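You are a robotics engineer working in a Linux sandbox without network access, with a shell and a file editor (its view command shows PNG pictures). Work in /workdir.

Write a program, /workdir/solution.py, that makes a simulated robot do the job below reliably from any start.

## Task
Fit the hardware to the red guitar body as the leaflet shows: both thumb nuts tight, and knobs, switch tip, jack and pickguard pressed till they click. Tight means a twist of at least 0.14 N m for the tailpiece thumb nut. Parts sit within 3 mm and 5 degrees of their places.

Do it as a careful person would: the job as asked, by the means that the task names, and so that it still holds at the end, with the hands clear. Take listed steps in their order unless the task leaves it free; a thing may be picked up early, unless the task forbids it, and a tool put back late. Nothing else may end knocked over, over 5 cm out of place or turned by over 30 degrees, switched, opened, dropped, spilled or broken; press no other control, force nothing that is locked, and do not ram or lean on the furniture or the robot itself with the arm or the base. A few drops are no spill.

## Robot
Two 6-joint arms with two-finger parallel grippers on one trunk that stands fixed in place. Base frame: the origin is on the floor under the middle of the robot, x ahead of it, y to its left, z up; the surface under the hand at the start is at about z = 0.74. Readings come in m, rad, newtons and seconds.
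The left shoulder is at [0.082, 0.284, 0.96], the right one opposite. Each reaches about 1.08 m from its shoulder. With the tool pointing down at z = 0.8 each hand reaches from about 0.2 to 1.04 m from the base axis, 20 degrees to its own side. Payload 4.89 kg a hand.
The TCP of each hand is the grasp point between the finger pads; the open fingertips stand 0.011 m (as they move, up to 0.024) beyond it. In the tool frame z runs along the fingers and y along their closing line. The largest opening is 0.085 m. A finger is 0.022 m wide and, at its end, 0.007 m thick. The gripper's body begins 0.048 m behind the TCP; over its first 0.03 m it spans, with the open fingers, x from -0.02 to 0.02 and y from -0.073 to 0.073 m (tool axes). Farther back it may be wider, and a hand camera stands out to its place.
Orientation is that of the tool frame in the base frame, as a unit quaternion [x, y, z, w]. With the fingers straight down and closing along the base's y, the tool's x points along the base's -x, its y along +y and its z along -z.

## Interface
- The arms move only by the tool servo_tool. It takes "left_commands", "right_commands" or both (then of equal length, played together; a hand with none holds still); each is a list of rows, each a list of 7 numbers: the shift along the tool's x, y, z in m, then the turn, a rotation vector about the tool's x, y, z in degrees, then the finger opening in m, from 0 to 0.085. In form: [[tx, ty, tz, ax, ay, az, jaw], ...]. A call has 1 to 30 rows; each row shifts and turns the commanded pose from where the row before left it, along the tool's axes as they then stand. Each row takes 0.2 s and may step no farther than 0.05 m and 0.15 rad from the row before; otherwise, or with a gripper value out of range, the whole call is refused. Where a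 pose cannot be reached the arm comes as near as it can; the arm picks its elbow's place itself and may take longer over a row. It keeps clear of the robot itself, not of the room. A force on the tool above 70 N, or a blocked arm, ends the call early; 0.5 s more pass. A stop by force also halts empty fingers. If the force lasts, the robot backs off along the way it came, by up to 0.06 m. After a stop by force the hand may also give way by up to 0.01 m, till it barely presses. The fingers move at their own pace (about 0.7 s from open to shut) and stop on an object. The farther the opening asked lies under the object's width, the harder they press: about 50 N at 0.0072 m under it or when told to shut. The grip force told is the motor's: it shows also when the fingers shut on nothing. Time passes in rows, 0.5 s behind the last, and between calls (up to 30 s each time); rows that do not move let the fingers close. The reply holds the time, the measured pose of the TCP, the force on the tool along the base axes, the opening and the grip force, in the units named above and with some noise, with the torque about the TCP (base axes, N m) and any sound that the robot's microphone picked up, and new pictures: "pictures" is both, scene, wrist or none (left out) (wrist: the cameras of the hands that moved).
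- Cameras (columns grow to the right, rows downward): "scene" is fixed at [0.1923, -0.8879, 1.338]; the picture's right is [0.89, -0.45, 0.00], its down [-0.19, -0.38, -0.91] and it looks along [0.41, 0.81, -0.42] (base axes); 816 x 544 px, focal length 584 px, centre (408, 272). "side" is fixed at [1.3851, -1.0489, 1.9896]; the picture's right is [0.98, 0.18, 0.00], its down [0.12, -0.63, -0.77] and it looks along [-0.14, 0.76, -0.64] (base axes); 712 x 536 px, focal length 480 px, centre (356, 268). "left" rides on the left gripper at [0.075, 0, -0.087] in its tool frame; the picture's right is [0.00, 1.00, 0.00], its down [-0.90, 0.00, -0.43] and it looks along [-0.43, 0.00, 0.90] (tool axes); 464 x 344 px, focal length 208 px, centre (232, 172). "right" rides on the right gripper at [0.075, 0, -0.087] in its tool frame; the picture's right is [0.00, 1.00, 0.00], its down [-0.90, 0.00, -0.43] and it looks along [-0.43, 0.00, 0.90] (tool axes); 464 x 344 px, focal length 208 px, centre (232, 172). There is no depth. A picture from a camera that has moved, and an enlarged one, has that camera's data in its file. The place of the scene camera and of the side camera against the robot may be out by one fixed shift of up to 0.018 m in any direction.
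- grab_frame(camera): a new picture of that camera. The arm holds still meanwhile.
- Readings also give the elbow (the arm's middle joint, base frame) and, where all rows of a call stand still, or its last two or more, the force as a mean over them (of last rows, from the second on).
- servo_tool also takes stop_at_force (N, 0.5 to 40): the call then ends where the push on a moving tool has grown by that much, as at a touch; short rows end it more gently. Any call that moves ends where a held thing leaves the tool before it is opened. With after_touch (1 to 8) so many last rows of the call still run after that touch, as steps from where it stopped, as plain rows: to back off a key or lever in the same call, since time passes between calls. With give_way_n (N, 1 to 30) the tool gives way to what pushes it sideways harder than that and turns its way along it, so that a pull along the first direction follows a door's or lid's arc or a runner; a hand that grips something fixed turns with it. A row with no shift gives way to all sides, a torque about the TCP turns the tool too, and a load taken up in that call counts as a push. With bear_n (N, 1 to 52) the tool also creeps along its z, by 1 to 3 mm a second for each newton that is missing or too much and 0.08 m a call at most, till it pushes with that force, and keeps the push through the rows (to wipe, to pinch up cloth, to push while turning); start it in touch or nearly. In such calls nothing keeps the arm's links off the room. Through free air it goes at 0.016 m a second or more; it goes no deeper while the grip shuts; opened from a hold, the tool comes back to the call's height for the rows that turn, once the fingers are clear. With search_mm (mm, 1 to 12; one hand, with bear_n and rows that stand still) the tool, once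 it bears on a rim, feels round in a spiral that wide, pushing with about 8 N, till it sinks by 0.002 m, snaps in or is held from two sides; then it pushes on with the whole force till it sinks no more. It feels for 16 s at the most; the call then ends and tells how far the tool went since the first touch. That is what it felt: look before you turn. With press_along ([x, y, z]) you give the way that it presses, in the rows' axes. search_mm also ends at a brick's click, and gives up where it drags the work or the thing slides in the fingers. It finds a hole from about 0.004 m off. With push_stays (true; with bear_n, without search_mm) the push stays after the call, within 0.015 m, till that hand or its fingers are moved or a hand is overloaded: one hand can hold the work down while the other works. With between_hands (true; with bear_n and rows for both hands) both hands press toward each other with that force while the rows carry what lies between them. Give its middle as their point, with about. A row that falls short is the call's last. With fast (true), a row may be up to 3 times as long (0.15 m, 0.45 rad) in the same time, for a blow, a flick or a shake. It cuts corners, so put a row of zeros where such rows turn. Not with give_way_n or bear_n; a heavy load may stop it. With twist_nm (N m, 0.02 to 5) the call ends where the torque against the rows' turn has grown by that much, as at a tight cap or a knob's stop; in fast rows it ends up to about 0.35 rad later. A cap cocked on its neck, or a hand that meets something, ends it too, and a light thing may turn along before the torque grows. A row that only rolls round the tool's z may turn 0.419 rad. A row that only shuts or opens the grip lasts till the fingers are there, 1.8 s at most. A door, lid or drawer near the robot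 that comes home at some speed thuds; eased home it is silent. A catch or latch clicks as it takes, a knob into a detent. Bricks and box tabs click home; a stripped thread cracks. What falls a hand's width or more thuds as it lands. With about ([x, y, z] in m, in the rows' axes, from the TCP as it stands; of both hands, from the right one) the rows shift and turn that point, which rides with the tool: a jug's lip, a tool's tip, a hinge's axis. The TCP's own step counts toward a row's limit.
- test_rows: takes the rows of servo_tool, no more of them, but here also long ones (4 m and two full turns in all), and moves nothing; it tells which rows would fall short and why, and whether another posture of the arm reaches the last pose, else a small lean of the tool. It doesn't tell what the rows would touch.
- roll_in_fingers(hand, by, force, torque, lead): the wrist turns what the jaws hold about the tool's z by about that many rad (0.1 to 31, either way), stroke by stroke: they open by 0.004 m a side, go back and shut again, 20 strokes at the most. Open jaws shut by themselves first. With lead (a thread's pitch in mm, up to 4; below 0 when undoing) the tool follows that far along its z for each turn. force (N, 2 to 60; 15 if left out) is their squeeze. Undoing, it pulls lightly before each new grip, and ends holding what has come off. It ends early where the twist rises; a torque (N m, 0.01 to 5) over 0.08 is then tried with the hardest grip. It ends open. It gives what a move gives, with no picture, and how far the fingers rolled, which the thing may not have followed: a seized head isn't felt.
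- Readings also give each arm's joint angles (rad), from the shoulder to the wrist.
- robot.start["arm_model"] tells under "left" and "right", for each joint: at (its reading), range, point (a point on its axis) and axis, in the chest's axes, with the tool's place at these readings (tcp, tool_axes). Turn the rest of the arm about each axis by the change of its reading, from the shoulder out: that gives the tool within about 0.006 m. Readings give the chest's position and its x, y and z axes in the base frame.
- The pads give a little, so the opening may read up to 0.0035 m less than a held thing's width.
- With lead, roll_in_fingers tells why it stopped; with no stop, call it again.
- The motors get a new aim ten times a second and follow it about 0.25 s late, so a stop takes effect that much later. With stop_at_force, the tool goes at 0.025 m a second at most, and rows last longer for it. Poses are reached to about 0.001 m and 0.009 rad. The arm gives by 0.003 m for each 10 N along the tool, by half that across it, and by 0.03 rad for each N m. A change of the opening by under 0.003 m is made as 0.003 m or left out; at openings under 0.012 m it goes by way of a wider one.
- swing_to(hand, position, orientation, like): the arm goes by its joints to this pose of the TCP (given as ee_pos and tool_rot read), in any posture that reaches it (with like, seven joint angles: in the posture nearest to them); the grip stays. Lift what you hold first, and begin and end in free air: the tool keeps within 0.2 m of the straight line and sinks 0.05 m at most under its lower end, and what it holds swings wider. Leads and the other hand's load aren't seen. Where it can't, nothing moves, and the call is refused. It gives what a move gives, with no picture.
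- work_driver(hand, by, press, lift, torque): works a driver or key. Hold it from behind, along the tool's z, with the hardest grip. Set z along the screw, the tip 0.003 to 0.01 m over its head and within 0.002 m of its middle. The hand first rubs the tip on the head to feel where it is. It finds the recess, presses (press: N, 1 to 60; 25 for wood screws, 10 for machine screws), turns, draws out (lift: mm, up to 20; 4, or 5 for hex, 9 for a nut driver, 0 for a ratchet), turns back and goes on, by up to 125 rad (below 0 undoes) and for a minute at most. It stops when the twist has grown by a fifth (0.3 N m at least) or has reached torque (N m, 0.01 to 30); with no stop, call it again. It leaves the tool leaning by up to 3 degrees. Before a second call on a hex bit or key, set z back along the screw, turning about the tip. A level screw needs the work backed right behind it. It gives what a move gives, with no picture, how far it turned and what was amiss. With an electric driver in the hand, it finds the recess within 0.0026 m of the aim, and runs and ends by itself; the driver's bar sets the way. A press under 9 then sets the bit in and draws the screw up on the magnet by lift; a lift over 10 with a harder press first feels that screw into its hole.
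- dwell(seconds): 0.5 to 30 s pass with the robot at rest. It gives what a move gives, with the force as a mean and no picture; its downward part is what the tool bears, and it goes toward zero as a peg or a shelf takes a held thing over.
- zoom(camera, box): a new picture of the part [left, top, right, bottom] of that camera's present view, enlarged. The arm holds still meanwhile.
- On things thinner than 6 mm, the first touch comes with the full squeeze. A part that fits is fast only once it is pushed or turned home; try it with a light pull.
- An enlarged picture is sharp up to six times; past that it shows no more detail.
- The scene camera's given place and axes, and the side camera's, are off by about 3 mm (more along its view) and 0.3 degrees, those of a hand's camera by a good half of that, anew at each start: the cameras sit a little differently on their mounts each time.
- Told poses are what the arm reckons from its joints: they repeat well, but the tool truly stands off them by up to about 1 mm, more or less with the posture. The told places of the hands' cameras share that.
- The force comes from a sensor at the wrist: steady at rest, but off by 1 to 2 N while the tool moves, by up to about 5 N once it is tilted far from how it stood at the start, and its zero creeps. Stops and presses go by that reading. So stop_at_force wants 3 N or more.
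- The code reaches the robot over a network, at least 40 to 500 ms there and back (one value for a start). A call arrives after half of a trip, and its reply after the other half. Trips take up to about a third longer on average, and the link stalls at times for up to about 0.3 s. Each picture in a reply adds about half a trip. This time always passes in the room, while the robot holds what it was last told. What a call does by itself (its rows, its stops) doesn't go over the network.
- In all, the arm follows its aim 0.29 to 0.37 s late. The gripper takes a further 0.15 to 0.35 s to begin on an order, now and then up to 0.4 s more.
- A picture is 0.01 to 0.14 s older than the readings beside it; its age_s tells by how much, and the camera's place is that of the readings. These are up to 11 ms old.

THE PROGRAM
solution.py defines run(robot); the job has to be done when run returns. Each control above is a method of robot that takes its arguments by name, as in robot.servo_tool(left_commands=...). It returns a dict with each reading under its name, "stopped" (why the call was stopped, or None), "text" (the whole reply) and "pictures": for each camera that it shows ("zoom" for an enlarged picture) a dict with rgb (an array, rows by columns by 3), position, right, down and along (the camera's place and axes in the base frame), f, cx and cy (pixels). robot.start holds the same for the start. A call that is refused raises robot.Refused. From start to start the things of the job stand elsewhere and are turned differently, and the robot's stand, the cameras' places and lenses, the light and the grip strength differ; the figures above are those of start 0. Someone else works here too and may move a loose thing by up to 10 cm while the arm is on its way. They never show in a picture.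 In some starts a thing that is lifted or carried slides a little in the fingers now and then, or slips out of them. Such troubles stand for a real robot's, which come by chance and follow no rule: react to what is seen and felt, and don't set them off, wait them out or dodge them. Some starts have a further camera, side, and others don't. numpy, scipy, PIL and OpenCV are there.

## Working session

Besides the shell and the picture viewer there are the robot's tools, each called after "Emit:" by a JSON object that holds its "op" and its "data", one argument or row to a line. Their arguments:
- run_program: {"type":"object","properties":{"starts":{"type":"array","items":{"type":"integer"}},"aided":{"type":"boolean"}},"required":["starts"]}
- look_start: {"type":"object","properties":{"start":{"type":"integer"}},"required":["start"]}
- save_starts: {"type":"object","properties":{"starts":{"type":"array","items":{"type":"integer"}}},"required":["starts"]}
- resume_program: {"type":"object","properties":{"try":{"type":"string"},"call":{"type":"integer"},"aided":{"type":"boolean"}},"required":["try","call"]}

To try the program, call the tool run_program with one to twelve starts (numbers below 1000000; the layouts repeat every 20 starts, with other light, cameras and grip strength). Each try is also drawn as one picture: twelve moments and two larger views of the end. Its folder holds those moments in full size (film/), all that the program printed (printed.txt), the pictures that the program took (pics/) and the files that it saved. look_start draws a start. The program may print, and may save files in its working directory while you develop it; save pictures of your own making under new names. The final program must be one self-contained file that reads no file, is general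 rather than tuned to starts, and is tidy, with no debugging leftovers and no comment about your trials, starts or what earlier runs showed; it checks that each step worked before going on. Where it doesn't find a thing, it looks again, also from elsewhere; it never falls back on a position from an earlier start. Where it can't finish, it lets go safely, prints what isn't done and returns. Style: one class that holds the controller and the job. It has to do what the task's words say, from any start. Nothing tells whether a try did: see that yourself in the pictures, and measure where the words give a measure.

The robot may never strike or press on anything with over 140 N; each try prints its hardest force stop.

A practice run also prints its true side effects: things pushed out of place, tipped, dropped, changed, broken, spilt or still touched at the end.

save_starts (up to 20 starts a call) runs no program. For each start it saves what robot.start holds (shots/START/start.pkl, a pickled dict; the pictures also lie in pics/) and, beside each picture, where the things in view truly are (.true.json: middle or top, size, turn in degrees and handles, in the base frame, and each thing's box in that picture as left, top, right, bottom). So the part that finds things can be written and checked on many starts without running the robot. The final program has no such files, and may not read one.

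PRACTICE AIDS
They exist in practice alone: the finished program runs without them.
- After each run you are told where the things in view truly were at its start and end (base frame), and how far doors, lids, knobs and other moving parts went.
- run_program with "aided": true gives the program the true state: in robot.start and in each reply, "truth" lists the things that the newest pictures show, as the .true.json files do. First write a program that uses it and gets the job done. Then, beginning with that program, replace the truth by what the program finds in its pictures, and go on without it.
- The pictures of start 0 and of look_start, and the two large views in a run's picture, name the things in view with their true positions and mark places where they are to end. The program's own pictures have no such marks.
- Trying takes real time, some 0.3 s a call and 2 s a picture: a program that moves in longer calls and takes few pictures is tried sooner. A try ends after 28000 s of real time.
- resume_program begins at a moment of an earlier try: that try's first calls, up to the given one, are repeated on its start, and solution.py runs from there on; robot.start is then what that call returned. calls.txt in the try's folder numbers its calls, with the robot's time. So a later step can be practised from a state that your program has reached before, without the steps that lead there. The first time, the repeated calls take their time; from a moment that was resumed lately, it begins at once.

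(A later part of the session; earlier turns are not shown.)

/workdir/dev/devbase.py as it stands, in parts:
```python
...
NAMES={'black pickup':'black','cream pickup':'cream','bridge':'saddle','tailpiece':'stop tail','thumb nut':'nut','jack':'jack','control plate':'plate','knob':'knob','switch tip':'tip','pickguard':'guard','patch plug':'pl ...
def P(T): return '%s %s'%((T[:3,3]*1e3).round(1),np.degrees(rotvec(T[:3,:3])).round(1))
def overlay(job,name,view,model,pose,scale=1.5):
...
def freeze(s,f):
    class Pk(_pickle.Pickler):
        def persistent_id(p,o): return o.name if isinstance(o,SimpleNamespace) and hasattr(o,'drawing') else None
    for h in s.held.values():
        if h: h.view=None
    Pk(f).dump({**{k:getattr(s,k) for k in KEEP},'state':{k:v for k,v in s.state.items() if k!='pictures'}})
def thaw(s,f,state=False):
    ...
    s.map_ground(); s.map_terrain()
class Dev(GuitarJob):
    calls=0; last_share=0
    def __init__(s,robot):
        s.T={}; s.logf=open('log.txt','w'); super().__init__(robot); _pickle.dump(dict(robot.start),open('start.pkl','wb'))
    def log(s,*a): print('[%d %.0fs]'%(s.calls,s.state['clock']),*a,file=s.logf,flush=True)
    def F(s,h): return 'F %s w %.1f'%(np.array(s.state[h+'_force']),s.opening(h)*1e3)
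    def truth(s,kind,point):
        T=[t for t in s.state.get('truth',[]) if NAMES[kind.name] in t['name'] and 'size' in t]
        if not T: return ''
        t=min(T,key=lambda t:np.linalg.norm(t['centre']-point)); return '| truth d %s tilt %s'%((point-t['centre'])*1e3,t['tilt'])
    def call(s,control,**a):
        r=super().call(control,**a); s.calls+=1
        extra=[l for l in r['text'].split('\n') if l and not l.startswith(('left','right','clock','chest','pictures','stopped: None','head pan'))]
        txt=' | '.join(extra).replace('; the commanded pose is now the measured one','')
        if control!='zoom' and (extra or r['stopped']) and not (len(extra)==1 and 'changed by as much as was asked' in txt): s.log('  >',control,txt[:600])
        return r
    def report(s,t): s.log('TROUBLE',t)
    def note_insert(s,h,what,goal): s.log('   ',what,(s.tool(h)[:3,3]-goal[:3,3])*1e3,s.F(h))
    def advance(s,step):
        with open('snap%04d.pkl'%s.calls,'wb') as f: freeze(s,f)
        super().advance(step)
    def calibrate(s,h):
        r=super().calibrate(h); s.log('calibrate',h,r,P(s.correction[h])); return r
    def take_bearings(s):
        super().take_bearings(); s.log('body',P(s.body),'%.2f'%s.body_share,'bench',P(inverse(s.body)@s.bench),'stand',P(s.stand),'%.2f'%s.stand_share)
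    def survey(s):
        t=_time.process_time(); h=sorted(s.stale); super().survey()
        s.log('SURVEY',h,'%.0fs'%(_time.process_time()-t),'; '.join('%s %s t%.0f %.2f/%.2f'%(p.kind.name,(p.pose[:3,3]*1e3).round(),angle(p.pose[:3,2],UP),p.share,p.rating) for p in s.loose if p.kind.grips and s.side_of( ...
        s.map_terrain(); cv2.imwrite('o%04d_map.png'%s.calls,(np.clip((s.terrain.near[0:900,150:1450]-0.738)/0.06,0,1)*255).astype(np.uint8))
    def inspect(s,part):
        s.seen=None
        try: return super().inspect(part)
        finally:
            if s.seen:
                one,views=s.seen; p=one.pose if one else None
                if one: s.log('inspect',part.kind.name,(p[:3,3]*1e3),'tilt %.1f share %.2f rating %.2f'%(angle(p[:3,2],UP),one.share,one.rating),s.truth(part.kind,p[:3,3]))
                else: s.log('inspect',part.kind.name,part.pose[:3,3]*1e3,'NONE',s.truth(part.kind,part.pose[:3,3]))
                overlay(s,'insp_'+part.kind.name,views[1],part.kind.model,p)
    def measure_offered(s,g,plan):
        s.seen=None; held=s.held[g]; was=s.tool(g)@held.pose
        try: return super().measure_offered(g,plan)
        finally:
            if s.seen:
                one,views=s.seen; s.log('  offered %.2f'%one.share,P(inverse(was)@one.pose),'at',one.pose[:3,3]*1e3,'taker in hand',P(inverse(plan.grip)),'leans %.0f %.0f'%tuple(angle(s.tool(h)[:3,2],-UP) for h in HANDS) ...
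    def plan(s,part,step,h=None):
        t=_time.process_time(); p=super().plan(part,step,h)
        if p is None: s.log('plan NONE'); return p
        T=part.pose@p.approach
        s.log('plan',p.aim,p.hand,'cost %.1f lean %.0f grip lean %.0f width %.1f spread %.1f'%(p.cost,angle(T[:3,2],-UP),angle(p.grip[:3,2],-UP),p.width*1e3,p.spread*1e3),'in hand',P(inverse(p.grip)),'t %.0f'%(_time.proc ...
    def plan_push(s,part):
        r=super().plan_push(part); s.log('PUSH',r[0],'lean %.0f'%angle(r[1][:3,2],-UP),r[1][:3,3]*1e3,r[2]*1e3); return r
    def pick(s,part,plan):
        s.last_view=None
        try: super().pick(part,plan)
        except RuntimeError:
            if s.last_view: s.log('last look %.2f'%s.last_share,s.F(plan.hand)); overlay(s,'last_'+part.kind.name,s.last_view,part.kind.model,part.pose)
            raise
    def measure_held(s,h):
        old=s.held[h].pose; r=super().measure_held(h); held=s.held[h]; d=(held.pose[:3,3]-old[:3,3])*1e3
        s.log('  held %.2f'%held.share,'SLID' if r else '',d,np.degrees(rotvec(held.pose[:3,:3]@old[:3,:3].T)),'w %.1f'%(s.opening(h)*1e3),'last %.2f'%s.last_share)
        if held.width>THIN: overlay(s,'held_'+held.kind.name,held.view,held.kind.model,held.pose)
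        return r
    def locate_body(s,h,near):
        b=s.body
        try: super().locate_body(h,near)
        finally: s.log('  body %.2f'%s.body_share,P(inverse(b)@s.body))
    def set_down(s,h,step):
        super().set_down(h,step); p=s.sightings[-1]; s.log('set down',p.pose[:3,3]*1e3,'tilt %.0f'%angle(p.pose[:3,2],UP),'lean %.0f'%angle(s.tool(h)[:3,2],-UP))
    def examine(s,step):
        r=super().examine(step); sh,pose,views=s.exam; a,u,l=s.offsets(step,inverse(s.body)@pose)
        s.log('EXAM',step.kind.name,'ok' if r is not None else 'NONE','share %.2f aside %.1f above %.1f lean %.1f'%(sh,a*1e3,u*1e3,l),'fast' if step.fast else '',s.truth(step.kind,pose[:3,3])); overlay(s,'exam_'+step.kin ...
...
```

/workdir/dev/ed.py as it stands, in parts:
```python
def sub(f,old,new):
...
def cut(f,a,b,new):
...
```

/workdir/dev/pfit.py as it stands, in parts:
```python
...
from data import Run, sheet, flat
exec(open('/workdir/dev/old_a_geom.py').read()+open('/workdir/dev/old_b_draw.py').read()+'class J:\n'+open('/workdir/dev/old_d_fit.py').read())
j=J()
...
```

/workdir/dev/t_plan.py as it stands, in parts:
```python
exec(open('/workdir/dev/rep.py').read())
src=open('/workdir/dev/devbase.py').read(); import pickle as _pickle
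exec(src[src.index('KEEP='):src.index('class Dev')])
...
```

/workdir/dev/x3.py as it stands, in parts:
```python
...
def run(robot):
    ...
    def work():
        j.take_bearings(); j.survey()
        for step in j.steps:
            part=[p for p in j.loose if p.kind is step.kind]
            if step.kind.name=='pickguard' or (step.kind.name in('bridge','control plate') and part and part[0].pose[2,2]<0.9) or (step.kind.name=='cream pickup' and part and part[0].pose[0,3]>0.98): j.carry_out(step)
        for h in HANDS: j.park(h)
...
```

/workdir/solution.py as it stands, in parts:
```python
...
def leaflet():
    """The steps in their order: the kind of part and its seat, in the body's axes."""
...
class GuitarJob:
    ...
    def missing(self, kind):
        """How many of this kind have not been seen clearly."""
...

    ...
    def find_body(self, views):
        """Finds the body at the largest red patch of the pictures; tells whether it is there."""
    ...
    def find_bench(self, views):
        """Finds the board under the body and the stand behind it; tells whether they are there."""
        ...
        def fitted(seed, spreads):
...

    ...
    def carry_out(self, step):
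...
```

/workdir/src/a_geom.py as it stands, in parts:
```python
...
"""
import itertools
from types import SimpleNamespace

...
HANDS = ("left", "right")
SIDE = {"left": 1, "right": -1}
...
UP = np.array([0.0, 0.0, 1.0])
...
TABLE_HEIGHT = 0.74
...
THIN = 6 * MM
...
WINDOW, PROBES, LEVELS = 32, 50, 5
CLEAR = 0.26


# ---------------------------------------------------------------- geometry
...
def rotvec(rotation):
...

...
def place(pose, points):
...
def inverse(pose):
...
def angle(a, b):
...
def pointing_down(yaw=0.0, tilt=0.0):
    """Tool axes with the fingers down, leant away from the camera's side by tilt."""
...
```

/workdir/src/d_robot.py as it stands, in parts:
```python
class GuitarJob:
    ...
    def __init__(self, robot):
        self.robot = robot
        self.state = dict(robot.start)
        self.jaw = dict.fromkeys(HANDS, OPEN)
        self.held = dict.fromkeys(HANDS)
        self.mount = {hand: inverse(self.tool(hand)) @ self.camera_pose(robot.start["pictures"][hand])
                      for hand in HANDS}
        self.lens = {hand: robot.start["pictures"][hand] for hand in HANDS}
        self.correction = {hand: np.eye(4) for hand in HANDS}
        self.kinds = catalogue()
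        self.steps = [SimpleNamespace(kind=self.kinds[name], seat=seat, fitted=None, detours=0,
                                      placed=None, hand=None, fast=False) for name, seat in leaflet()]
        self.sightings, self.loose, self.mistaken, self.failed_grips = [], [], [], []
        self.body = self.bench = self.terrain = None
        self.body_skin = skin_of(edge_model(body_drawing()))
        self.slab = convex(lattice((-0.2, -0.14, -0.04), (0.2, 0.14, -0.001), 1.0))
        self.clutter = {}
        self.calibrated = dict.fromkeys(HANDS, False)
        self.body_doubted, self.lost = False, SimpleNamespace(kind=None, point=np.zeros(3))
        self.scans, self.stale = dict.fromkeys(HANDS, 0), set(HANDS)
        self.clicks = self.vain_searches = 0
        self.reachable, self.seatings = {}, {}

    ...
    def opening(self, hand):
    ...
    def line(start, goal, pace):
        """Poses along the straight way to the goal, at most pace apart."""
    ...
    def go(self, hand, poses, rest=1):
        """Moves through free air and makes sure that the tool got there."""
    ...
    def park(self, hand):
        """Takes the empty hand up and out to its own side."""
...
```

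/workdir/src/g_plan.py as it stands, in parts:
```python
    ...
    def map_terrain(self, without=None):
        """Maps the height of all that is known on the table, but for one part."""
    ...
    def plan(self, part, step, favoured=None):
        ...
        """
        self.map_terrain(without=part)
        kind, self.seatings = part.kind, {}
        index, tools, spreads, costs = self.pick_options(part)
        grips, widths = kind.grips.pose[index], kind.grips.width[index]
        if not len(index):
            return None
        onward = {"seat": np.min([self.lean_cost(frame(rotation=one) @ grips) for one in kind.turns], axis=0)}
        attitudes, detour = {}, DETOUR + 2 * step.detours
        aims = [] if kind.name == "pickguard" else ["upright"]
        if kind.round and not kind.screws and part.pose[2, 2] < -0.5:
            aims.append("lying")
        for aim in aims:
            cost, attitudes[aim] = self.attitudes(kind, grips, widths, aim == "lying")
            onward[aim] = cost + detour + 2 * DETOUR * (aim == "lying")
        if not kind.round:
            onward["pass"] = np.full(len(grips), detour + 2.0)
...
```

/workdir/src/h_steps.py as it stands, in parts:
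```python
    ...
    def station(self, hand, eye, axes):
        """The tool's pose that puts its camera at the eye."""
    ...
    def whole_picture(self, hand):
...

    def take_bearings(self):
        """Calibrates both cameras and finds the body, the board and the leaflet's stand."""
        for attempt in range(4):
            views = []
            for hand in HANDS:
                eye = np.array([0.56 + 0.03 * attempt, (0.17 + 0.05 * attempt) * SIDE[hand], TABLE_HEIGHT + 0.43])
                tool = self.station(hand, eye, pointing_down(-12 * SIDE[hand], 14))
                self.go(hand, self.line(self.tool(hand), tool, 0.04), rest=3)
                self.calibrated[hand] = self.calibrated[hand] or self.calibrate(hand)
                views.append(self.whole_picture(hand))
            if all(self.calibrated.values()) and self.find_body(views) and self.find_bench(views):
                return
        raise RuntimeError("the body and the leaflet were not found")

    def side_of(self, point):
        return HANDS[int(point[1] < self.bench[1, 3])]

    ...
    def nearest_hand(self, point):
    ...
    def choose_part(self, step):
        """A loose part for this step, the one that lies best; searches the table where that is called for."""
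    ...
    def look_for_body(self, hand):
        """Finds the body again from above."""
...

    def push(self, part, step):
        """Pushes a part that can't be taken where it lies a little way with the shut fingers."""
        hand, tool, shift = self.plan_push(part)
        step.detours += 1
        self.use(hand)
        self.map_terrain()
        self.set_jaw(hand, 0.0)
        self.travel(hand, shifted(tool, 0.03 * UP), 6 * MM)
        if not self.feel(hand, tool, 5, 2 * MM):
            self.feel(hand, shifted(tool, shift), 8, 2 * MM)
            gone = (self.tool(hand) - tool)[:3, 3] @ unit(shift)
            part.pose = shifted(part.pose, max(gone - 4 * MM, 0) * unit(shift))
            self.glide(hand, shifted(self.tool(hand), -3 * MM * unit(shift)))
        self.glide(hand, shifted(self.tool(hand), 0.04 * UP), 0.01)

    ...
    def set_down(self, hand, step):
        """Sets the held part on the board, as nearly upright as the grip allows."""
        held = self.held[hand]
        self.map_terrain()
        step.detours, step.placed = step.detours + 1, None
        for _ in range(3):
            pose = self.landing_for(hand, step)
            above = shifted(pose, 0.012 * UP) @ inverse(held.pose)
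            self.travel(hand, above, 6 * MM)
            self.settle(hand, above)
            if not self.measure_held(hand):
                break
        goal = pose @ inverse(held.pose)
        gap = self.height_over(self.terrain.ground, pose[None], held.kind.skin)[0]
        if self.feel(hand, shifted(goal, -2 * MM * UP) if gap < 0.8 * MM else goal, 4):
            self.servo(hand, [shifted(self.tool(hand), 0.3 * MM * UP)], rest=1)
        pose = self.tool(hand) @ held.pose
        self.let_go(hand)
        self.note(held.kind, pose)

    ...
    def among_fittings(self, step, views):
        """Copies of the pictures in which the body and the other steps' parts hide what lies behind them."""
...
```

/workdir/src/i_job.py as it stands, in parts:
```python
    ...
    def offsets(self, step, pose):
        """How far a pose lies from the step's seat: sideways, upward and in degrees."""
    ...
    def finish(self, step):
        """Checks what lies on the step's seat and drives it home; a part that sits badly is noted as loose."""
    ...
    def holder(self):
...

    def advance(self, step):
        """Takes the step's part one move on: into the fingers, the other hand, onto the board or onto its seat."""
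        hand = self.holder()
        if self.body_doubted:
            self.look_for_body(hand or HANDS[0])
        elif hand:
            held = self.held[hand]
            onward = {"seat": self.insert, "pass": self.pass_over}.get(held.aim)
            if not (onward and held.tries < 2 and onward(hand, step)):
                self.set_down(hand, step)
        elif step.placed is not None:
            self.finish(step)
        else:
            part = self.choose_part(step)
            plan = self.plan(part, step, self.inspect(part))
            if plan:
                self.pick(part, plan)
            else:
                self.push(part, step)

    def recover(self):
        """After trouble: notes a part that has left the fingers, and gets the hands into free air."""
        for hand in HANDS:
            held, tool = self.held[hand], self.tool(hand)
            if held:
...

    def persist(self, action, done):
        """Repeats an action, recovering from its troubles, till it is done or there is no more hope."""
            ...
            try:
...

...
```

```bash
cd /workdir && cat > /tmp/e.py <<'EOF'
exec(open('/workdir/dev/ed.py').read())
sub('d_robot.py','''        self.steps = [SimpleNamespace(kind=self.kinds[name], seat=seat, fitted=None, detours=0,
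                                      placed=None, hand=None, fast=False) for name, seat in leaflet()]''',
'''        self.steps = [SimpleNamespace(kind=self.kinds[name], seat=seat, fitted=None, placed=None, hand=None, fast=False)
                      for name, seat in leaflet()]''')
sub('d_robot.py','self.clicks = self.vain_searches = 0','self.clicks = self.vain_searches = self.detours = 0')
sub('g_plan.py','2 * step.detours','2 * self.detours')
sub('h_steps.py','''self.plan_push(part)
        step.detours += 1''','''self.plan_push(part)
        self.detours += 1''')
sub('h_steps.py','def push(self, part, step)','def push(self, part)')
sub('h_steps.py','step.detours += 1','self.detours += 1')
sub('h_steps.py','step.detours, step.placed = step.detours + 1, None','self.detours, step.placed = self.detours + 1, None')
sub('a_geom.py','import itertools\n','import contextlib\nimport itertools\n')
sub('a_geom.py','CLEAR = 0.26\n','CLEAR = 0.26\nTROUBLES = (RuntimeError, ValueError, IndexError)\n')
cut('h_steps.py','    def take_bearings(self):','    def side_of(','''    def overview(self, hand, attempt):
        """Calibrates the hand's camera and takes a picture of the table from high up."""
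        eye = np.array([0.56 + 0.03 * (attempt % 3), (0.17 + 0.03 * attempt) * SIDE[hand], TABLE_HEIGHT + 0.43])
        tool = self.station(hand, eye, pointing_down(-12 * SIDE[hand], 14))
        self.go(hand, self.line(self.tool(hand), tool, 0.04), rest=3)
        self.calibrated[hand] = self.calibrated[hand] or self.calibrate(hand)
        return self.whole_picture(hand)

    def take_bearings(self):
        """Finds the body, the board and the leaflet's stand; tells whether they are there."""
        for attempt in range(6):
            with contextlib.suppress(*TROUBLES):
                views = [self.overview(hand, attempt) for hand in HANDS]
                if all(self.calibrated.values()) and self.find_body(views) and self.find_bench(views):
                    return True
        return False

''')
cut('i_job.py','    def advance(self, step):','    def recover(','''    def advance(self, step):
        """Takes the step's part one move on: into the fingers, the other hand, onto the board or onto its seat."""
        hand = self.holder()
        if self.body_doubted:
            self.look_for_body(hand or HANDS[0])
        elif hand:
            held = self.held[hand]
            onward = {"seat": self.insert, "pass": self.pass_over}.get(held.aim)
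            if not (onward and held.tries < 2 and onward(hand, step)):
                self.set_down(hand, step)
        elif step.placed is not None:
            self.finish(step)
        else:
            part = self.choose_part(step)
            plan = self.plan(part, step, self.inspect(part))
            if plan:
                self.pick(part, plan)
            else:
                self.push(part)
        return step.fitted is not None

''')
cut('i_job.py','    def persist(',None,'''    def persist(self, action, *arguments):
        """Repeats an action, recovering from its troubles, till it tells that it is done or hope is gone."""
        troubles = self.vain_searches = self.detours = 0
        while troubles + self.detours < 24 and self.vain_searches < 5:
            try:
                if action(*arguments):
                    return True
            except TROUBLES as trouble:
                troubles += 1
                self.report(trouble)
                with contextlib.suppress(*TROUBLES):
                    self.recover()
        return False

    @staticmethod
    def report(trouble):
        print(f"Trying again: {trouble}.")

    def open_steps(self):
        return [step for step in self.steps if step.fitted is None]

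    def fit_all(self):
        return all(self.persist(self.advance, step) for step in self.open_steps())

    def review(self):
        """Looks the guitar over, half by half, and reopens each step whose part is no longer in its place."""
        if self.body_doubted:
            self.look_for_body(HANDS[0])
        for side in (1, -1):
            middle = place(self.body, (0.068 * side - 0.012, -0.025, 0))
            views = self.look_round(self.nearest_hand(middle), middle, 0.085)
            self.refit_body(views)
            for step in self.steps:
                if step.fitted is not None and (step.seat[0, 3] + 0.012) * side > 0 and not self.is_there(step, views):
                    step.placed, step.fitted = step.fitted, None
        return True

    def is_there(self, step, views):
        seeds, views = [self.body @ step.fitted], self.among_fittings(step, views)
        return self.best_fit(step.kind.model, seeds, views, (1.5, 1, 0.6), (1, 1, 1, 1, 1, 1))[0] > 0.45

    def stand_clear(self):
        """Sets down what is still held and takes both hands out of the way."""
        if self.holder():
            self.set_down(self.holder(), self.open_steps()[0])
        for hand in HANDS:
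            self.park(hand)
        return True

    def work(self):
        if self.take_bearings():
            if self.fit_all():
                self.persist(self.review)
                self.fit_all()
            self.persist(self.stand_clear)
        undone = ", ".join(step.kind.name for step in self.open_steps())
        print(f"Not fitted: {undone}." if undone else "All the hardware is fitted.")
''')
s=open('/workdir/dev/devbase.py').read()
s=s[:s.index('class Dev')].replace("    for h in s.held.values():\n        if h: h.view=None\n","")+'''class Dev(GuitarJob):
    calls=0; goal=None; best=None
    def __init__(s,robot):
        s.logf=open('log.txt','w'); super().__init__(robot); _pickle.dump(dict(robot.start),open('start.pkl','wb'))
    def log(s,*a): print('[%d %.0fs]'%(s.calls,s.state['clock']),*a,file=s.logf,flush=True)
    def F(s,h): return 'F %s w %.1f'%(np.array(s.state[h+'_force']),s.opening(h)*1e3)
    def truth(s,kind,point):
        T=[t for t in s.state.get('truth',[]) if NAMES[kind.name] in t['name'] and 'size' in t]
        if not T: return ''
        t=min(T,key=lambda t:np.linalg.norm(t['centre']-point)); return '| truth d %s tilt %s'%((point-t['centre'])*1e3,t['tilt'])
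    def call(s,control,**a):
        r=super().call(control,**a); s.calls+=1
        extra=[l for l in r['text'].split('\\n') if l and not l.startswith(('left','right','clock','chest','pictures','stopped: None','head pan'))]
        txt=' | '.join(extra).replace('; the commanded pose is now the measured one','')
        if control!='zoom' and (extra or r['stopped']) and not (len(extra)==1 and 'changed by as much as was asked' in txt): s.log('  >',control,txt[:600])
        return r
    def report(s,t):
        s.log('TROUBLE',t)
        if type(t) is not RuntimeError: s.log('BUG',_tb.format_exc())
    def zoom(s,*a): s.last_view=super().zoom(*a); return s.last_view
    def look_round(s,*a): s.last_views=super().look_round(*a); return s.last_views
    def agreement(s,*a): s.last=super().agreement(*a); return s.last
    def best_fit(s,model,seeds,views,*a): s.best=(*super().best_fit(model,seeds,views,*a),views); return s.best[:2]
    def identify(s,*a): s.seen=super().identify(*a); return s.seen
    def note_insert(s,h,what):
        if s.goal is not None: s.log('   ',what,(s.tool(h)[:3,3]-s.goal[:3,3])*1e3,s.F(h))
    def line_up(s,h,step):
        seat=super().line_up(h,step)
        if seat is not None: s.goal=seat@inverse(s.held[h].pose); s.note_insert(h,'over')
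        return seat
    def reach_down(s,*a):
        s.goal=super().reach_down(*a); return s.goal
    def feel(s,h,*a):
        r=super().feel(h,*a); s.note_insert(h,'felt'); return r
    def bear_down(s,h,f,**o):
        super().bear_down(h,f,**o); s.note_insert(h,'searched' if o else 'pressed')
    def screw_down(s,h):
        r=super().screw_down(h); s.note_insert(h,'screwed'); return r
    def advance(s,step):
        s.goal=None
        with open('snap%04d.pkl'%s.calls,'wb') as f: freeze(s,f)
        return super().advance(step)
    def calibrate(s,h):
        r=super().calibrate(h); s.log('calibrate',h,r,P(s.correction[h])); return r
    def find_large(s,kind,*a):
        r=super().find_large(kind,*a); s.log(kind.name,'%.2f'%r[0],P(r[1])); return r
    def survey(s):
        t=_time.process_time(); h=sorted(s.stale); super().survey()
        s.log('SURVEY',h,'%.0fs'%(_time.process_time()-t),'; '.join('%s %s t%.0f %.2f/%.2f'%(p.kind.name,(p.pose[:3,3]*1e3).round(),angle(p.pose[:3,2],UP),p.share,p.rating) for p in s.loose if p.kind.grips and s.side_of(p.pose[:3,3]) in h),'| plugs',sum(not p.kind.grips for p in s.loose),'| missing',[k.name for k in s.kinds.values() if k.grips and s.missing(k)])
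        s.map_terrain(); cv2.imwrite('o%04d_map.png'%s.calls,(np.clip((s.terrain.near[0:900,150:1450]-0.738)/0.06,0,1)*255).astype(np.uint8))
    def inspect(s,part):
        s.seen=s.last_views=None; was=part.pose
        try: return super().inspect(part)
        finally:
            if s.last_views:
                one=s.seen; p=part.pose if part.pose is not was else None
                if p is not None: s.log('inspect',part.kind.name,(p[:3,3]*1e3),'tilt %.1f'%angle(p[:3,2],UP),'share %.2f rating %.2f'%(one.share,one.rating) if one else '',s.truth(part.kind,p[:3,3]))
                else: s.log('inspect',part.kind.name,part.pose[:3,3]*1e3,'NONE','%.2f %.2f'%(one.share,one.rating) if one else '',s.truth(part.kind,part.pose[:3,3]))
                overlay(s,'insp_'+part.kind.name,s.last_views[1],part.kind.model,p)
    def measure_offered(s,g,plan):
        s.best=None; held=s.held[g]; was=s.tool(g)@held.pose
        try: return super().measure_offered(g,plan)
        finally:
            if s.best:
                sh,pose,views=s.best; s.log('  offered %.2f'%sh,P(inverse(was)@pose),'at',pose[:3,3]*1e3,'taker in hand',P(inverse(plan.grip)),'leans %.0f %.0f'%tuple(angle(s.tool(h)[:3,2],-UP) for h in HANDS)); overlay(s,'offer_'+held.kind.name,views[2],held.kind.model,pose)
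    def plan(s,part,step,h=None):
        t=_time.process_time(); p=super().plan(part,step,h)
        if p is None: s.log('plan NONE'); return p
        T=part.pose@p.approach
        s.log('plan',p.aim,p.hand,'cost %.1f lean %.0f grip lean %.0f width %.1f spread %.1f'%(p.cost,angle(T[:3,2],-UP),angle(p.grip[:3,2],-UP),p.width*1e3,p.spread*1e3),'in hand',P(inverse(p.grip)),'t %.0f'%(_time.process_time()-t)); return p
    def plan_push(s,part):
        r=super().plan_push(part); s.log('PUSH',r[0],'lean %.0f'%angle(r[1][:3,2],-UP),r[1][:3,3]*1e3,r[2]*1e3); return r
    def grasp(s,h,kind,pose,plan):
        s.log('  last look %.2f'%s.last[0]); s.goal=None
        try: super().grasp(h,kind,pose,plan)
        except RuntimeError: s.log('  missed',s.F(h)); raise
    def pick(s,part,plan):
        s.last_view=None
        try: super().pick(part,plan)
        except RuntimeError:
            if s.last_view: s.log('last look %.2f'%s.last[0],s.F(plan.hand)); overlay(s,'last_'+part.kind.name,s.last_view,part.kind.model,part.pose)
            raise
    def measure_held(s,h):
        old=s.held[h].pose; r=super().measure_held(h); held=s.held[h]; d=(held.pose[:3,3]-old[:3,3])*1e3
        s.log('  held %.2f'%held.share,'SLID' if r else '',d,np.degrees(rotvec(held.pose[:3,:3]@old[:3,:3].T)),'w %.1f'%(s.opening(h)*1e3))
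        if held.width>THIN: overlay(s,'held_'+held.kind.name,s.last_view,held.kind.model,held.pose)
        return r
    def refit_body(s,views,without=None):
        b=s.body
        try: super().refit_body(views,without)
        finally: s.log('  body %.2f'%s.best[0],P(inverse(b)@s.body))
    def set_down(s,h,step):
        s.goal=None; super().set_down(h,step); p=s.sightings[-1]; s.log('set down',p.pose[:3,3]*1e3,'tilt %.0f'%angle(p.pose[:3,2],UP),'lean %.0f'%angle(s.tool(h)[:3,2],-UP))
    def fit_on_seat(s,kind,seat,views):
        r=super().fit_on_seat(kind,seat,views); s.exam=(*r,views); return r
    def examine(s,step):
        r=super().examine(step); sh,pose,views=s.exam; a,u,l=s.offsets(step,inverse(s.body)@pose)
        s.log('EXAM',step.kind.name,'ok' if r is not None else 'NONE','share %.2f aside %.1f above %.1f lean %.1f'%(sh,a*1e3,u*1e3,l),'fast' if step.fast else '',s.truth(step.kind,pose[:3,3])); overlay(s,'exam_'+step.kind.name,views[1],step.kind.model,pose); return r
    def is_there(s,step,views):
        r=super().is_there(step,views); s.log('REVIEW',step.kind.name,'%.2f'%s.best[0],'' if r else 'REOPENED'); return r
def drive(j,work):
    try: work()
    except Exception as e:
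        j.log(_tb.format_exc()); print('END',repr(e)[:200])
    print('fitted',sum(s.fitted is not None for s in j.steps),'cpu %.0f'%_time.process_time(),'MB',_res.getrusage(0).ru_maxrss//1000)
'''
open('/workdir/dev/devbase.py','w').write(s)
sub('dev/x3.py','j.carry_out(step)','j.persist(j.advance,step)')
EOF
python3 /tmp/e.py && ./mk.sh x2 && python3 -m pyflakes solution.py 2>/dev/null | head
```

```text
2313 solution.py
```

Emit:
{"op": "run_program", "data": {
  "starts": [140,142,145,151,153,155,157,158],
  "aided": true
}}

```text
start 140: the program ran to its end; ended at 1736 s after 782 calls; force stops 1, the hardest at 127 N; side effects: none; picture: runs/014_start140/film.png
truly, at the start (base frame, m): cream bar pickup middle [0.781, 0.289, 0.761], turned 77.0 degrees; black bar pickup middle [0.912, 0.309, 0.757], turned 129.0 degrees; six-saddle bridge middle [0.568, 0.178, 0.755], turned 157.0 degrees; stop tailpiece middle [0.73, 0.373, 0.754], turned -145.0 degrees; control plate middle [0.83, -0.325, 0.764], turned -90.0 degrees; amber control knob middle [0.913, -0.309, 0.748], turned -95.0 degrees; amber control knob middle [0.786, -0.301, 0.757], turned 148.0 degrees; amber control knob middle [0.671, -0.26, 0.757], turned 97.0 degrees; tailpiece thumb nut middle [0.557, 0.262, 0.754], turned -99.0 degrees; tailpiece thumb nut middle [0.567, 0.403, 0.75], turned -175.0 degrees; switch tip middle [0.542, -0.395, 0.746], turned 133.0 degrees; output jack cup middle [0.577, -0.167, 0.762], turned 95.0 degrees; raised pickguard middle [0.659, -0.422, 0.753], turned -55.0 degrees; guitar work board middle [0.715, -0.01, 0.752], turned -90.0 degrees; half-size guitar body middle [0.734, -0.005, 0.779], turned -90.0 degrees; blue patch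 plug middle [0.805, 0.432, 0.747], turned -90.0 degrees
truly, at the end (base frame, m): cream bar pickup middle [0.741, -0.09, 0.784], turned 92.0 degrees; black bar pickup middle [0.738, 0.0, 0.784], turned 92.0 degrees; six-saddle bridge middle [0.737, 0.04, 0.798], turned -88.0 degrees; stop tailpiece middle [0.736, 0.083, 0.795], turned -88.0 degrees; control plate middle [0.647, 0.062, 0.788], turned -88.0 degrees; amber control knob middle [0.648, 0.041, 0.799], turned -126.0 degrees; amber control knob middle [0.646, 0.107, 0.799], turned -178.0 degrees; amber control knob middle [0.647, 0.074, 0.799], turned -156.0 degrees; tailpiece thumb nut middle [0.776, 0.085, 0.806], turned -115.0 degrees; tailpiece thumb nut middle [0.694, 0.082, 0.806], turned -68.0 degrees; switch tip middle [0.649, 0.012, 0.803], turned -127.0 degrees; output jack cup middle [0.714, 0.137, 0.783], turned 137.0 degrees; raised pickguard middle [0.67, -0.082, 0.788], turned -88.0 degrees
All the hardware is fitted.
fitted 13 cpu 168 MB 432

start 142: the program ran to its end; ended at 1547 s after 784 calls; force stops 0; side effects: none; picture: runs/014_start142/film.png
truly, at the start (base frame, m): cream bar pickup middle [0.862, 0.246, 0.761], turned 11.0 degrees; black bar pickup middle [0.791, 0.365, 0.761], turned -176.0 degrees; six-saddle bridge middle [0.675, 0.268, 0.755], turned -177.0 degrees; stop tailpiece middle [0.558, 0.295, 0.754], turned 119.0 degrees; control plate middle [0.97, -0.298, 0.755], turned 129.0 degrees; amber control knob middle [0.841, -0.269, 0.757], turned 123.0 degrees; amber control knob middle [0.76, -0.325, 0.757], turned -90.0 degrees; amber control knob middle [0.722, -0.404, 0.757], turned -62.0 degrees; tailpiece thumb nut middle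 [0.542, 0.162, 0.75], turned 95.0 degrees; tailpiece thumb nut middle [0.643, 0.259, 0.754], turned -84.0 degrees; switch tip middle [0.792, -0.334, 0.755], turned 127.0 degrees; output jack cup middle [0.672, -0.261, 0.762], turned 158.0 degrees; raised pickguard middle [0.573, -0.35, 0.757], turned -45.0 degrees; yellow patch plug middle [0.805, -0.452, 0.747], turned -90.0 degrees; half-size guitar body middle [0.734, -0.005, 0.779], turned -90.0 degrees; yellow patch plug middle [0.805, -0.494, 0.747], turned -90.0 degrees
truly, at the end (base frame, m): cream bar pickup middle [0.735, -0.085, 0.784], turned 90.0 degrees; black bar pickup middle [0.735, 0.005, 0.784], turned -90.0 degrees; six-saddle bridge middle [0.735, 0.045, 0.798], turned -90.0 degrees; stop tailpiece middle [0.735, 0.089, 0.795], turned 90.0 degrees; control plate middle [0.646, 0.07, 0.788], turned -90.0 degrees; amber control knob middle [0.646, 0.049, 0.799], turned 172.0 degrees; amber control knob middle [0.646, 0.082, 0.799], turned -51.0 degrees; amber control knob middle [0.646, 0.115, 0.799], turned -23.0 degrees; tailpiece thumb nut middle [0.694, 0.089, 0.806], turned 41.0 degrees; tailpiece thumb nut middle [0.776, 0.089, 0.806], turned -109.0 degrees; switch tip middle [0.646, 0.02, 0.804], turned -147.0 degrees; output jack cup middle [0.715, 0.143, 0.783], turned 163.0 degrees; raised pickguard middle [0.665, -0.074, 0.788], turned -90.0 degrees
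All the hardware is fitted.
fitted 13 cpu 203 MB 436

start 145: the program ran to its end; ended at 1759 s after 958 calls; force stops 0; side effects: none; picture: runs/014_start145/film.png
truly, at the start (base frame, m): cream bar pickup middle [0.939, 0.239, 0.761], turned -57.0 degrees; black bar pickup middle [0.936, 0.365, 0.761], turned -176.0 degrees; six-saddle bridge middle [0.659, 0.37, 0.755], turned -60.0 degrees; stop tailpiece middle [0.803, 0.235, 0.754], turned 118.0 degrees; control plate middle [0.955, -0.275, 0.764], turned -135.0 degrees; amber control knob middle [0.86, -0.265, 0.757], turned -90.0 degrees; amber control knob middle [0.86, -0.325, 0.757], turned -90.0 degrees; amber control knob middle [0.788, -0.236, 0.757], turned -167.0 degrees; tailpiece thumb nut middle [0.714, 0.239, 0.754], turned 81.0 degrees; tailpiece thumb nut middle [0.642, 0.278, 0.75], turned 94.0 degrees; switch tip middle [0.706, -0.238, 0.755], turned 28.0 degrees; output jack cup middle [0.96, -0.369, 0.762], turned 136.0 degrees; raised pickguard middle [0.686, -0.34, 0.759], turned -165.0 degrees; guitar work board middle [0.815, -0.01, 0.752], turned -90.0 degrees; half-size guitar body middle [0.834, -0.005, 0.779], turned -90.0 degrees; blue patch plug middle [0.905, 0.432, 0.747], turned -90.0 degrees
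truly, at the end (base frame, m): cream bar pickup middle [0.836, -0.087, 0.784], turned -90.0 degrees; black bar pickup middle [0.834, 0.004, 0.784], turned -90.0 degrees; six-saddle bridge middle [0.834, 0.044, 0.798], turned -90.0 degrees; stop tailpiece middle [0.834, 0.087, 0.795], turned 91.0 degrees; control plate middle [0.745, 0.068, 0.788], turned -90.0 degrees; amber control knob middle [0.745, 0.08, 0.799], turned -52.0 degrees; amber control knob middle [0.745, 0.113, 0.799], turned -46.0 degrees; amber control knob middle [0.745, 0.047, 0.799], turned -125.0 degrees; tailpiece thumb nut middle [0.875, 0.088, 0.806], turned 72.0 degrees; tailpiece thumb nut middle [0.793, 0.087, 0.806], turned 74.0 degrees; output jack cup middle [0.813, 0.141, 0.783], turned 121.0 degrees; raised pickguard middle [0.765, -0.076, 0.788], turned -90.0 degrees
All the hardware is fitted.
fitted 13 cpu 230 MB 436

start 151: the program ran to its end; ended at 982 s after 591 calls; force stops 0; side effects: none; picture: runs/014_start151/film.png
truly, at the start (base frame, m): cream bar pickup middle [0.81, 0.245, 0.761], turned -87.0 degrees; black bar pickup middle [0.89, 0.329, 0.759], turned 102.0 degrees; six-saddle bridge middle [0.599, 0.291, 0.755], turned 127.0 degrees; stop tailpiece middle [0.545, 0.177, 0.752], turned 150.0 degrees; control plate middle [0.853, -0.297, 0.764], turned -163.0 degrees; amber control knob middle [0.76, -0.265, 0.757], turned -90.0 degrees; amber control knob middle [0.76, -0.325, 0.757], turned -90.0 degrees; amber control knob middle [0.697, -0.377, 0.757], turned -10.0 degrees; tailpiece thumb nut middle [0.56, 0.401, 0.75], turned -2.0 degrees; tailpiece thumb nut middle [0.725, 0.304, 0.754], turned -105.0 degrees; switch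 tip middle [0.729, -0.3, 0.755], turned 87.0 degrees; output jack cup middle [0.544, -0.083, 0.753], turned 51.0 degrees; raised pickguard middle [0.557, -0.253, 0.754], turned -80.0 degrees; guitar work board middle [0.715, -0.01, 0.752], turned -90.0 degrees; half-size guitar body middle [0.734, -0.004, 0.779], turned -90.0 degrees
truly, at the end (base frame, m): cream bar pickup middle [0.735, -0.085, 0.784], turned -90.0 degrees; black bar pickup middle [0.735, 0.005, 0.784], turned 90.0 degrees; six-saddle bridge middle [0.735, 0.045, 0.798], turned 90.0 degrees; stop tailpiece middle [0.545, 0.177, 0.752], turned 150.0 degrees; control plate middle [0.853, -0.297, 0.764], turned -163.0 degrees; amber control knob middle [0.76, -0.265, 0.757], turned -90.0 degrees; amber control knob middle [0.76, -0.325, 0.757], turned -90.0 degrees; amber control knob middle [0.697, -0.377, 0.757], turned -10.0 degrees; tailpiece thumb nut middle [0.56, 0.401, 0.75], turned -2.0 degrees; tailpiece thumb nut middle [0.725, 0.304, 0.754], turned -105.0 degrees; switch tip middle [0.729, -0.3, 0.755], turned 87.0 degrees; output jack cup middle [0.544, -0.083, 0.753], turned 51.0 degrees; raised pickguard middle [0.557, -0.253, 0.754], turned -80.0 degrees
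Not fitted: tailpiece, thumb nut, thumb nut, jack, control plate, knob, knob, knob, switch tip, pickguard.
fitted 3 cpu 443 MB 455

start 153: the program ran to its end; ended at 1613 s after 742 calls; force stops 0; side effects: none; picture: runs/014_start153/film.png
truly, at the start (base frame, m): cream bar pickup middle [0.858, 0.184, 0.761], turned 96.0 degrees; black bar pickup middle [0.843, 0.287, 0.761], turned -147.0 degrees; six-saddle bridge middle [0.646, 0.17, 0.755], turned -118.0 degrees; stop tailpiece middle [0.544, 0.135, 0.752], turned -154.0 degrees; control plate middle [0.886, -0.365, 0.763], turned -1.0 degrees; amber control knob middle [0.76, -0.315, 0.757], turned -90.0 degrees; amber control knob middle [0.76, -0.375, 0.757], turned -90.0 degrees; amber control knob middle [0.719, -0.39, 0.757], turned -150.0 degrees; tailpiece thumb nut middle [0.663, 0.243, 0.754], turned 33.0 degrees; tailpiece thumb nut middle [0.592, 0.315, 0.754], turned -11.0 degrees; switch tip middle [0.619, -0.442, 0.755], turned 98.0 degrees; output jack cup middle [0.569, -0.086, 0.762], turned 137.0 degrees; raised pickguard middle [0.6, -0.32, 0.758], turned -85.0 degrees; half-size guitar body middle [0.734, -0.055, 0.779], turned -90.0 degrees; guitar work board middle [0.715, -0.06, 0.752], turned -90.0 degrees; yellow patch plug middle [0.805, -0.502, 0.747], turned -90.0 degrees
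truly, at the end (base frame, m): cream bar pickup middle [0.736, -0.135, 0.784], turned 90.0 degrees; black bar pickup middle [0.735, -0.045, 0.784], turned -90.0 degrees; six-saddle bridge middle [0.735, -0.005, 0.798], turned -90.0 degrees; stop tailpiece middle [0.736, 0.039, 0.795], turned -90.0 degrees; control plate middle [0.647, 0.021, 0.788], turned -90.0 degrees; amber control knob middle [0.647, 0.066, 0.799], turned -67.0 degrees; amber control knob middle [0.647, 0.0, 0.799], turned -52.0 degrees; amber control knob middle [0.647, 0.033, 0.799], turned -98.0 degrees; tailpiece thumb nut middle [0.694, 0.039, 0.806], turned 8.0 degrees; tailpiece thumb nut middle [0.776, 0.039, 0.806], turned -48.0 degrees; switch tip middle [0.647, -0.029, 0.803], turned 24.0 degrees; output jack cup middle [0.715, 0.093, 0.783], turned 135.0 degrees; raised pickguard middle [0.665, -0.124, 0.788], turned -90.0 degrees
All the hardware is fitted.
fitted 13 cpu 163 MB 437

start 155: the program ran to its end; ended at 1572 s after 780 calls; force stops 0; side effects: none; picture: runs/014_start155/film.png
truly, at the start (base frame, m): cream bar pickup middle [0.888, 0.227, 0.759], turned -98.0 degrees; black bar pickup middle [0.871, 0.32, 0.761], turned 73.0 degrees; six-saddle bridge middle [0.589, 0.261, 0.755], turned 175.0 degrees; stop tailpiece middle [0.706, 0.26, 0.754], turned -31.0 degrees; control plate middle [0.83, -0.375, 0.764], turned -90.0 degrees; amber control knob middle [0.782, -0.369, 0.757], turned 25.0 degrees; amber control knob middle [0.889, -0.358, 0.75], turned 95.0 degrees; amber control knob middle [0.597, -0.472, 0.748], turned 10.0 degrees; tailpiece thumb nut middle [0.635, 0.196, 0.754], turned -158.0 degrees; tailpiece thumb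 nut middle [0.729, 0.17, 0.754], turned 175.0 degrees; switch tip middle [0.568, -0.303, 0.755], turned 77.0 degrees; output jack cup middle [0.751, -0.474, 0.753], turned 110.0 degrees; raised pickguard middle [0.664, -0.392, 0.757], turned 97.0 degrees; half-size guitar body middle [0.734, -0.055, 0.779], turned -90.0 degrees; guitar work board middle [0.715, -0.06, 0.752], turned -90.0 degrees; blue patch plug middle [0.805, 0.382, 0.747], turned -90.0 degrees
truly, at the end (base frame, m): cream bar pickup middle [0.736, -0.135, 0.784], turned -90.0 degrees; black bar pickup middle [0.735, -0.044, 0.784], turned 90.0 degrees; six-saddle bridge middle [0.735, -0.005, 0.798], turned -90.0 degrees; stop tailpiece middle [0.735, 0.04, 0.795], turned -90.0 degrees; control plate middle [0.646, 0.02, 0.788], turned -90.0 degrees; amber control knob middle [0.646, 0.032, 0.799], turned 82.0 degrees; amber control knob middle [0.646, -0.001, 0.799], turned 104.0 degrees; amber control knob middle [0.646, 0.065, 0.8], turned 160.0 degrees; tailpiece thumb nut middle [0.776, 0.04, 0.806], turned 176.0 degrees; tailpiece thumb nut middle [0.694, 0.039, 0.806], turned -161.0 degrees; switch tip middle [0.646, -0.03, 0.803], turned 7.0 degrees; output jack cup middle [0.715, 0.093, 0.783], turned 119.0 degrees; raised pickguard middle [0.665, -0.124, 0.788], turned -90.0 degrees
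All the hardware is fitted.
fitted 13 cpu 167 MB 438

start 157: the program ran to its end; ended at 394 s after 258 calls; force stops 0; side effects: none; picture: runs/014_start157/film.png
truly, at the start (base frame, m): cream bar pickup middle [0.847, 0.205, 0.761], turned -34.0 degrees; black bar pickup middle [0.945, 0.266, 0.757], turned 8.0 degrees; six-saddle bridge middle [0.641, 0.209, 0.755], turned 104.0 degrees; stop tailpiece middle [0.676, 0.339, 0.754], turned 99.0 degrees; control plate middle [0.955, -0.334, 0.761], turned 12.0 degrees; amber control knob middle [0.819, -0.332, 0.757], turned -89.0 degrees; amber control knob middle [0.858, -0.351, 0.757], turned 176.0 degrees; amber control knob middle [0.709, -0.473, 0.753], turned -99.0 degrees; tailpiece thumb nut middle [0.788, 0.291, 0.754], turned 50.0 degrees; tailpiece thumb nut middle [0.612, 0.278, 0.754], turned 15.0 degrees; switch tip middle [0.611, -0.283, 0.755], turned 46.0 degrees; output jack cup middle [0.946, -0.471, 0.752], turned 59.0 degrees; raised pickguard middle [0.706, -0.35, 0.758], turned 161.0 degrees; guitar work board middle [0.765, -0.06, 0.752], turned -90.0 degrees; half-size guitar body middle [0.784, -0.055, 0.779], turned -90.0 degrees
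truly, at the end (base frame, m): cream bar pickup middle [0.847, 0.205, 0.761], turned -34.0 degrees; black bar pickup middle [0.945, 0.266, 0.757], turned 8.0 degrees; six-saddle bridge middle [0.641, 0.209, 0.755], turned 104.0 degrees; stop tailpiece middle [0.676, 0.339, 0.754], turned 99.0 degrees; control plate middle [0.955, -0.334, 0.761], turned 12.0 degrees; amber control knob middle [0.819, -0.332, 0.757], turned -89.0 degrees; amber control knob middle [0.858, -0.351, 0.757], turned 176.0 degrees; amber control knob middle [0.709, -0.473, 0.753], turned -99.0 degrees; tailpiece thumb nut middle [0.788, 0.291, 0.754], turned 50.0 degrees; tailpiece thumb nut middle [0.612, 0.278, 0.754], turned 15.0 degrees; switch tip middle [0.611, -0.283, 0.755], turned 46.0 degrees; output jack cup middle [0.946, -0.471, 0.752], turned 59.0 degrees; raised pickguard middle [0.706, -0.35, 0.758], turned 161.0 degrees
Not fitted: black pickup, cream pickup, bridge, tailpiece, thumb nut, thumb nut, jack, control plate, knob, knob, knob, switch tip, pickguard.
fitted 0 cpu 173 MB 437

start 158: the program ran to its end; ended at 3134 s after 1232 calls; force stops 0; side effects: none; picture: runs/014_start158/film.png
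truly, at the start (base frame, m): cream bar pickup middle [0.786, 0.265, 0.761], turned 78.0 degrees; black bar pickup middle [0.861, 0.339, 0.761], turned -87.0 degrees; six-saddle bridge middle [0.578, 0.244, 0.755], turned 173.0 degrees; stop tailpiece middle [0.617, 0.342, 0.754], turned 47.0 degrees; control plate middle [0.883, -0.316, 0.762], turned -80.0 degrees; amber control knob middle [0.804, -0.312, 0.757], turned -97.0 degrees; amber control knob middle [0.76, -0.325, 0.757], turned -90.0 degrees; amber control knob middle [0.74, -0.371, 0.757], turned -17.0 degrees; tailpiece thumb nut middle [0.693, 0.244, 0.754], turned -154.0 degrees; tailpiece thumb nut middle [0.775, 0.402, 0.745], turned -78.0 degrees; switch tip middle [0.713, -0.325, 0.755], turned -40.0 degrees; output jack cup middle [0.57, -0.159, 0.762], turned -41.0 degrees; raised pickguard middle [0.611, -0.295, 0.757], turned -27.0 degrees; guitar work board middle [0.715, -0.01, 0.752], turned -90.0 degrees; half-size guitar body middle [0.734, -0.004, 0.779], turned -90.0 degrees
truly, at the end (base frame, m): cream bar pickup middle [0.735, -0.085, 0.784], turned 90.0 degrees; black bar pickup middle [0.735, 0.005, 0.784], turned -90.0 degrees; six-saddle bridge middle [0.735, 0.045, 0.798], turned -90.0 degrees; stop tailpiece middle [0.735, 0.089, 0.795], turned 90.0 degrees; control plate middle [0.645, 0.07, 0.788], turned -90.0 degrees; amber control knob middle [0.646, 0.049, 0.799], turned -51.0 degrees; amber control knob middle [0.645, 0.082, 0.799], turned -51.0 degrees; amber control knob middle [0.645, 0.115, 0.799], turned 23.0 degrees; tailpiece thumb nut middle [0.776, 0.089, 0.806], turned -174.0 degrees; tailpiece thumb nut middle [0.694, 0.089, 0.806], turned -39.0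 degrees; switch tip middle [0.646, 0.02, 0.803], turned -19.0 degrees; output jack cup middle [0.715, 0.143, 0.783], turned -45.0 degrees; raised pickguard middle [0.664, -0.074, 0.788], turned -90.0 degrees
All the hardware is fitted.
fitted 13 cpu 602 MB 433
```

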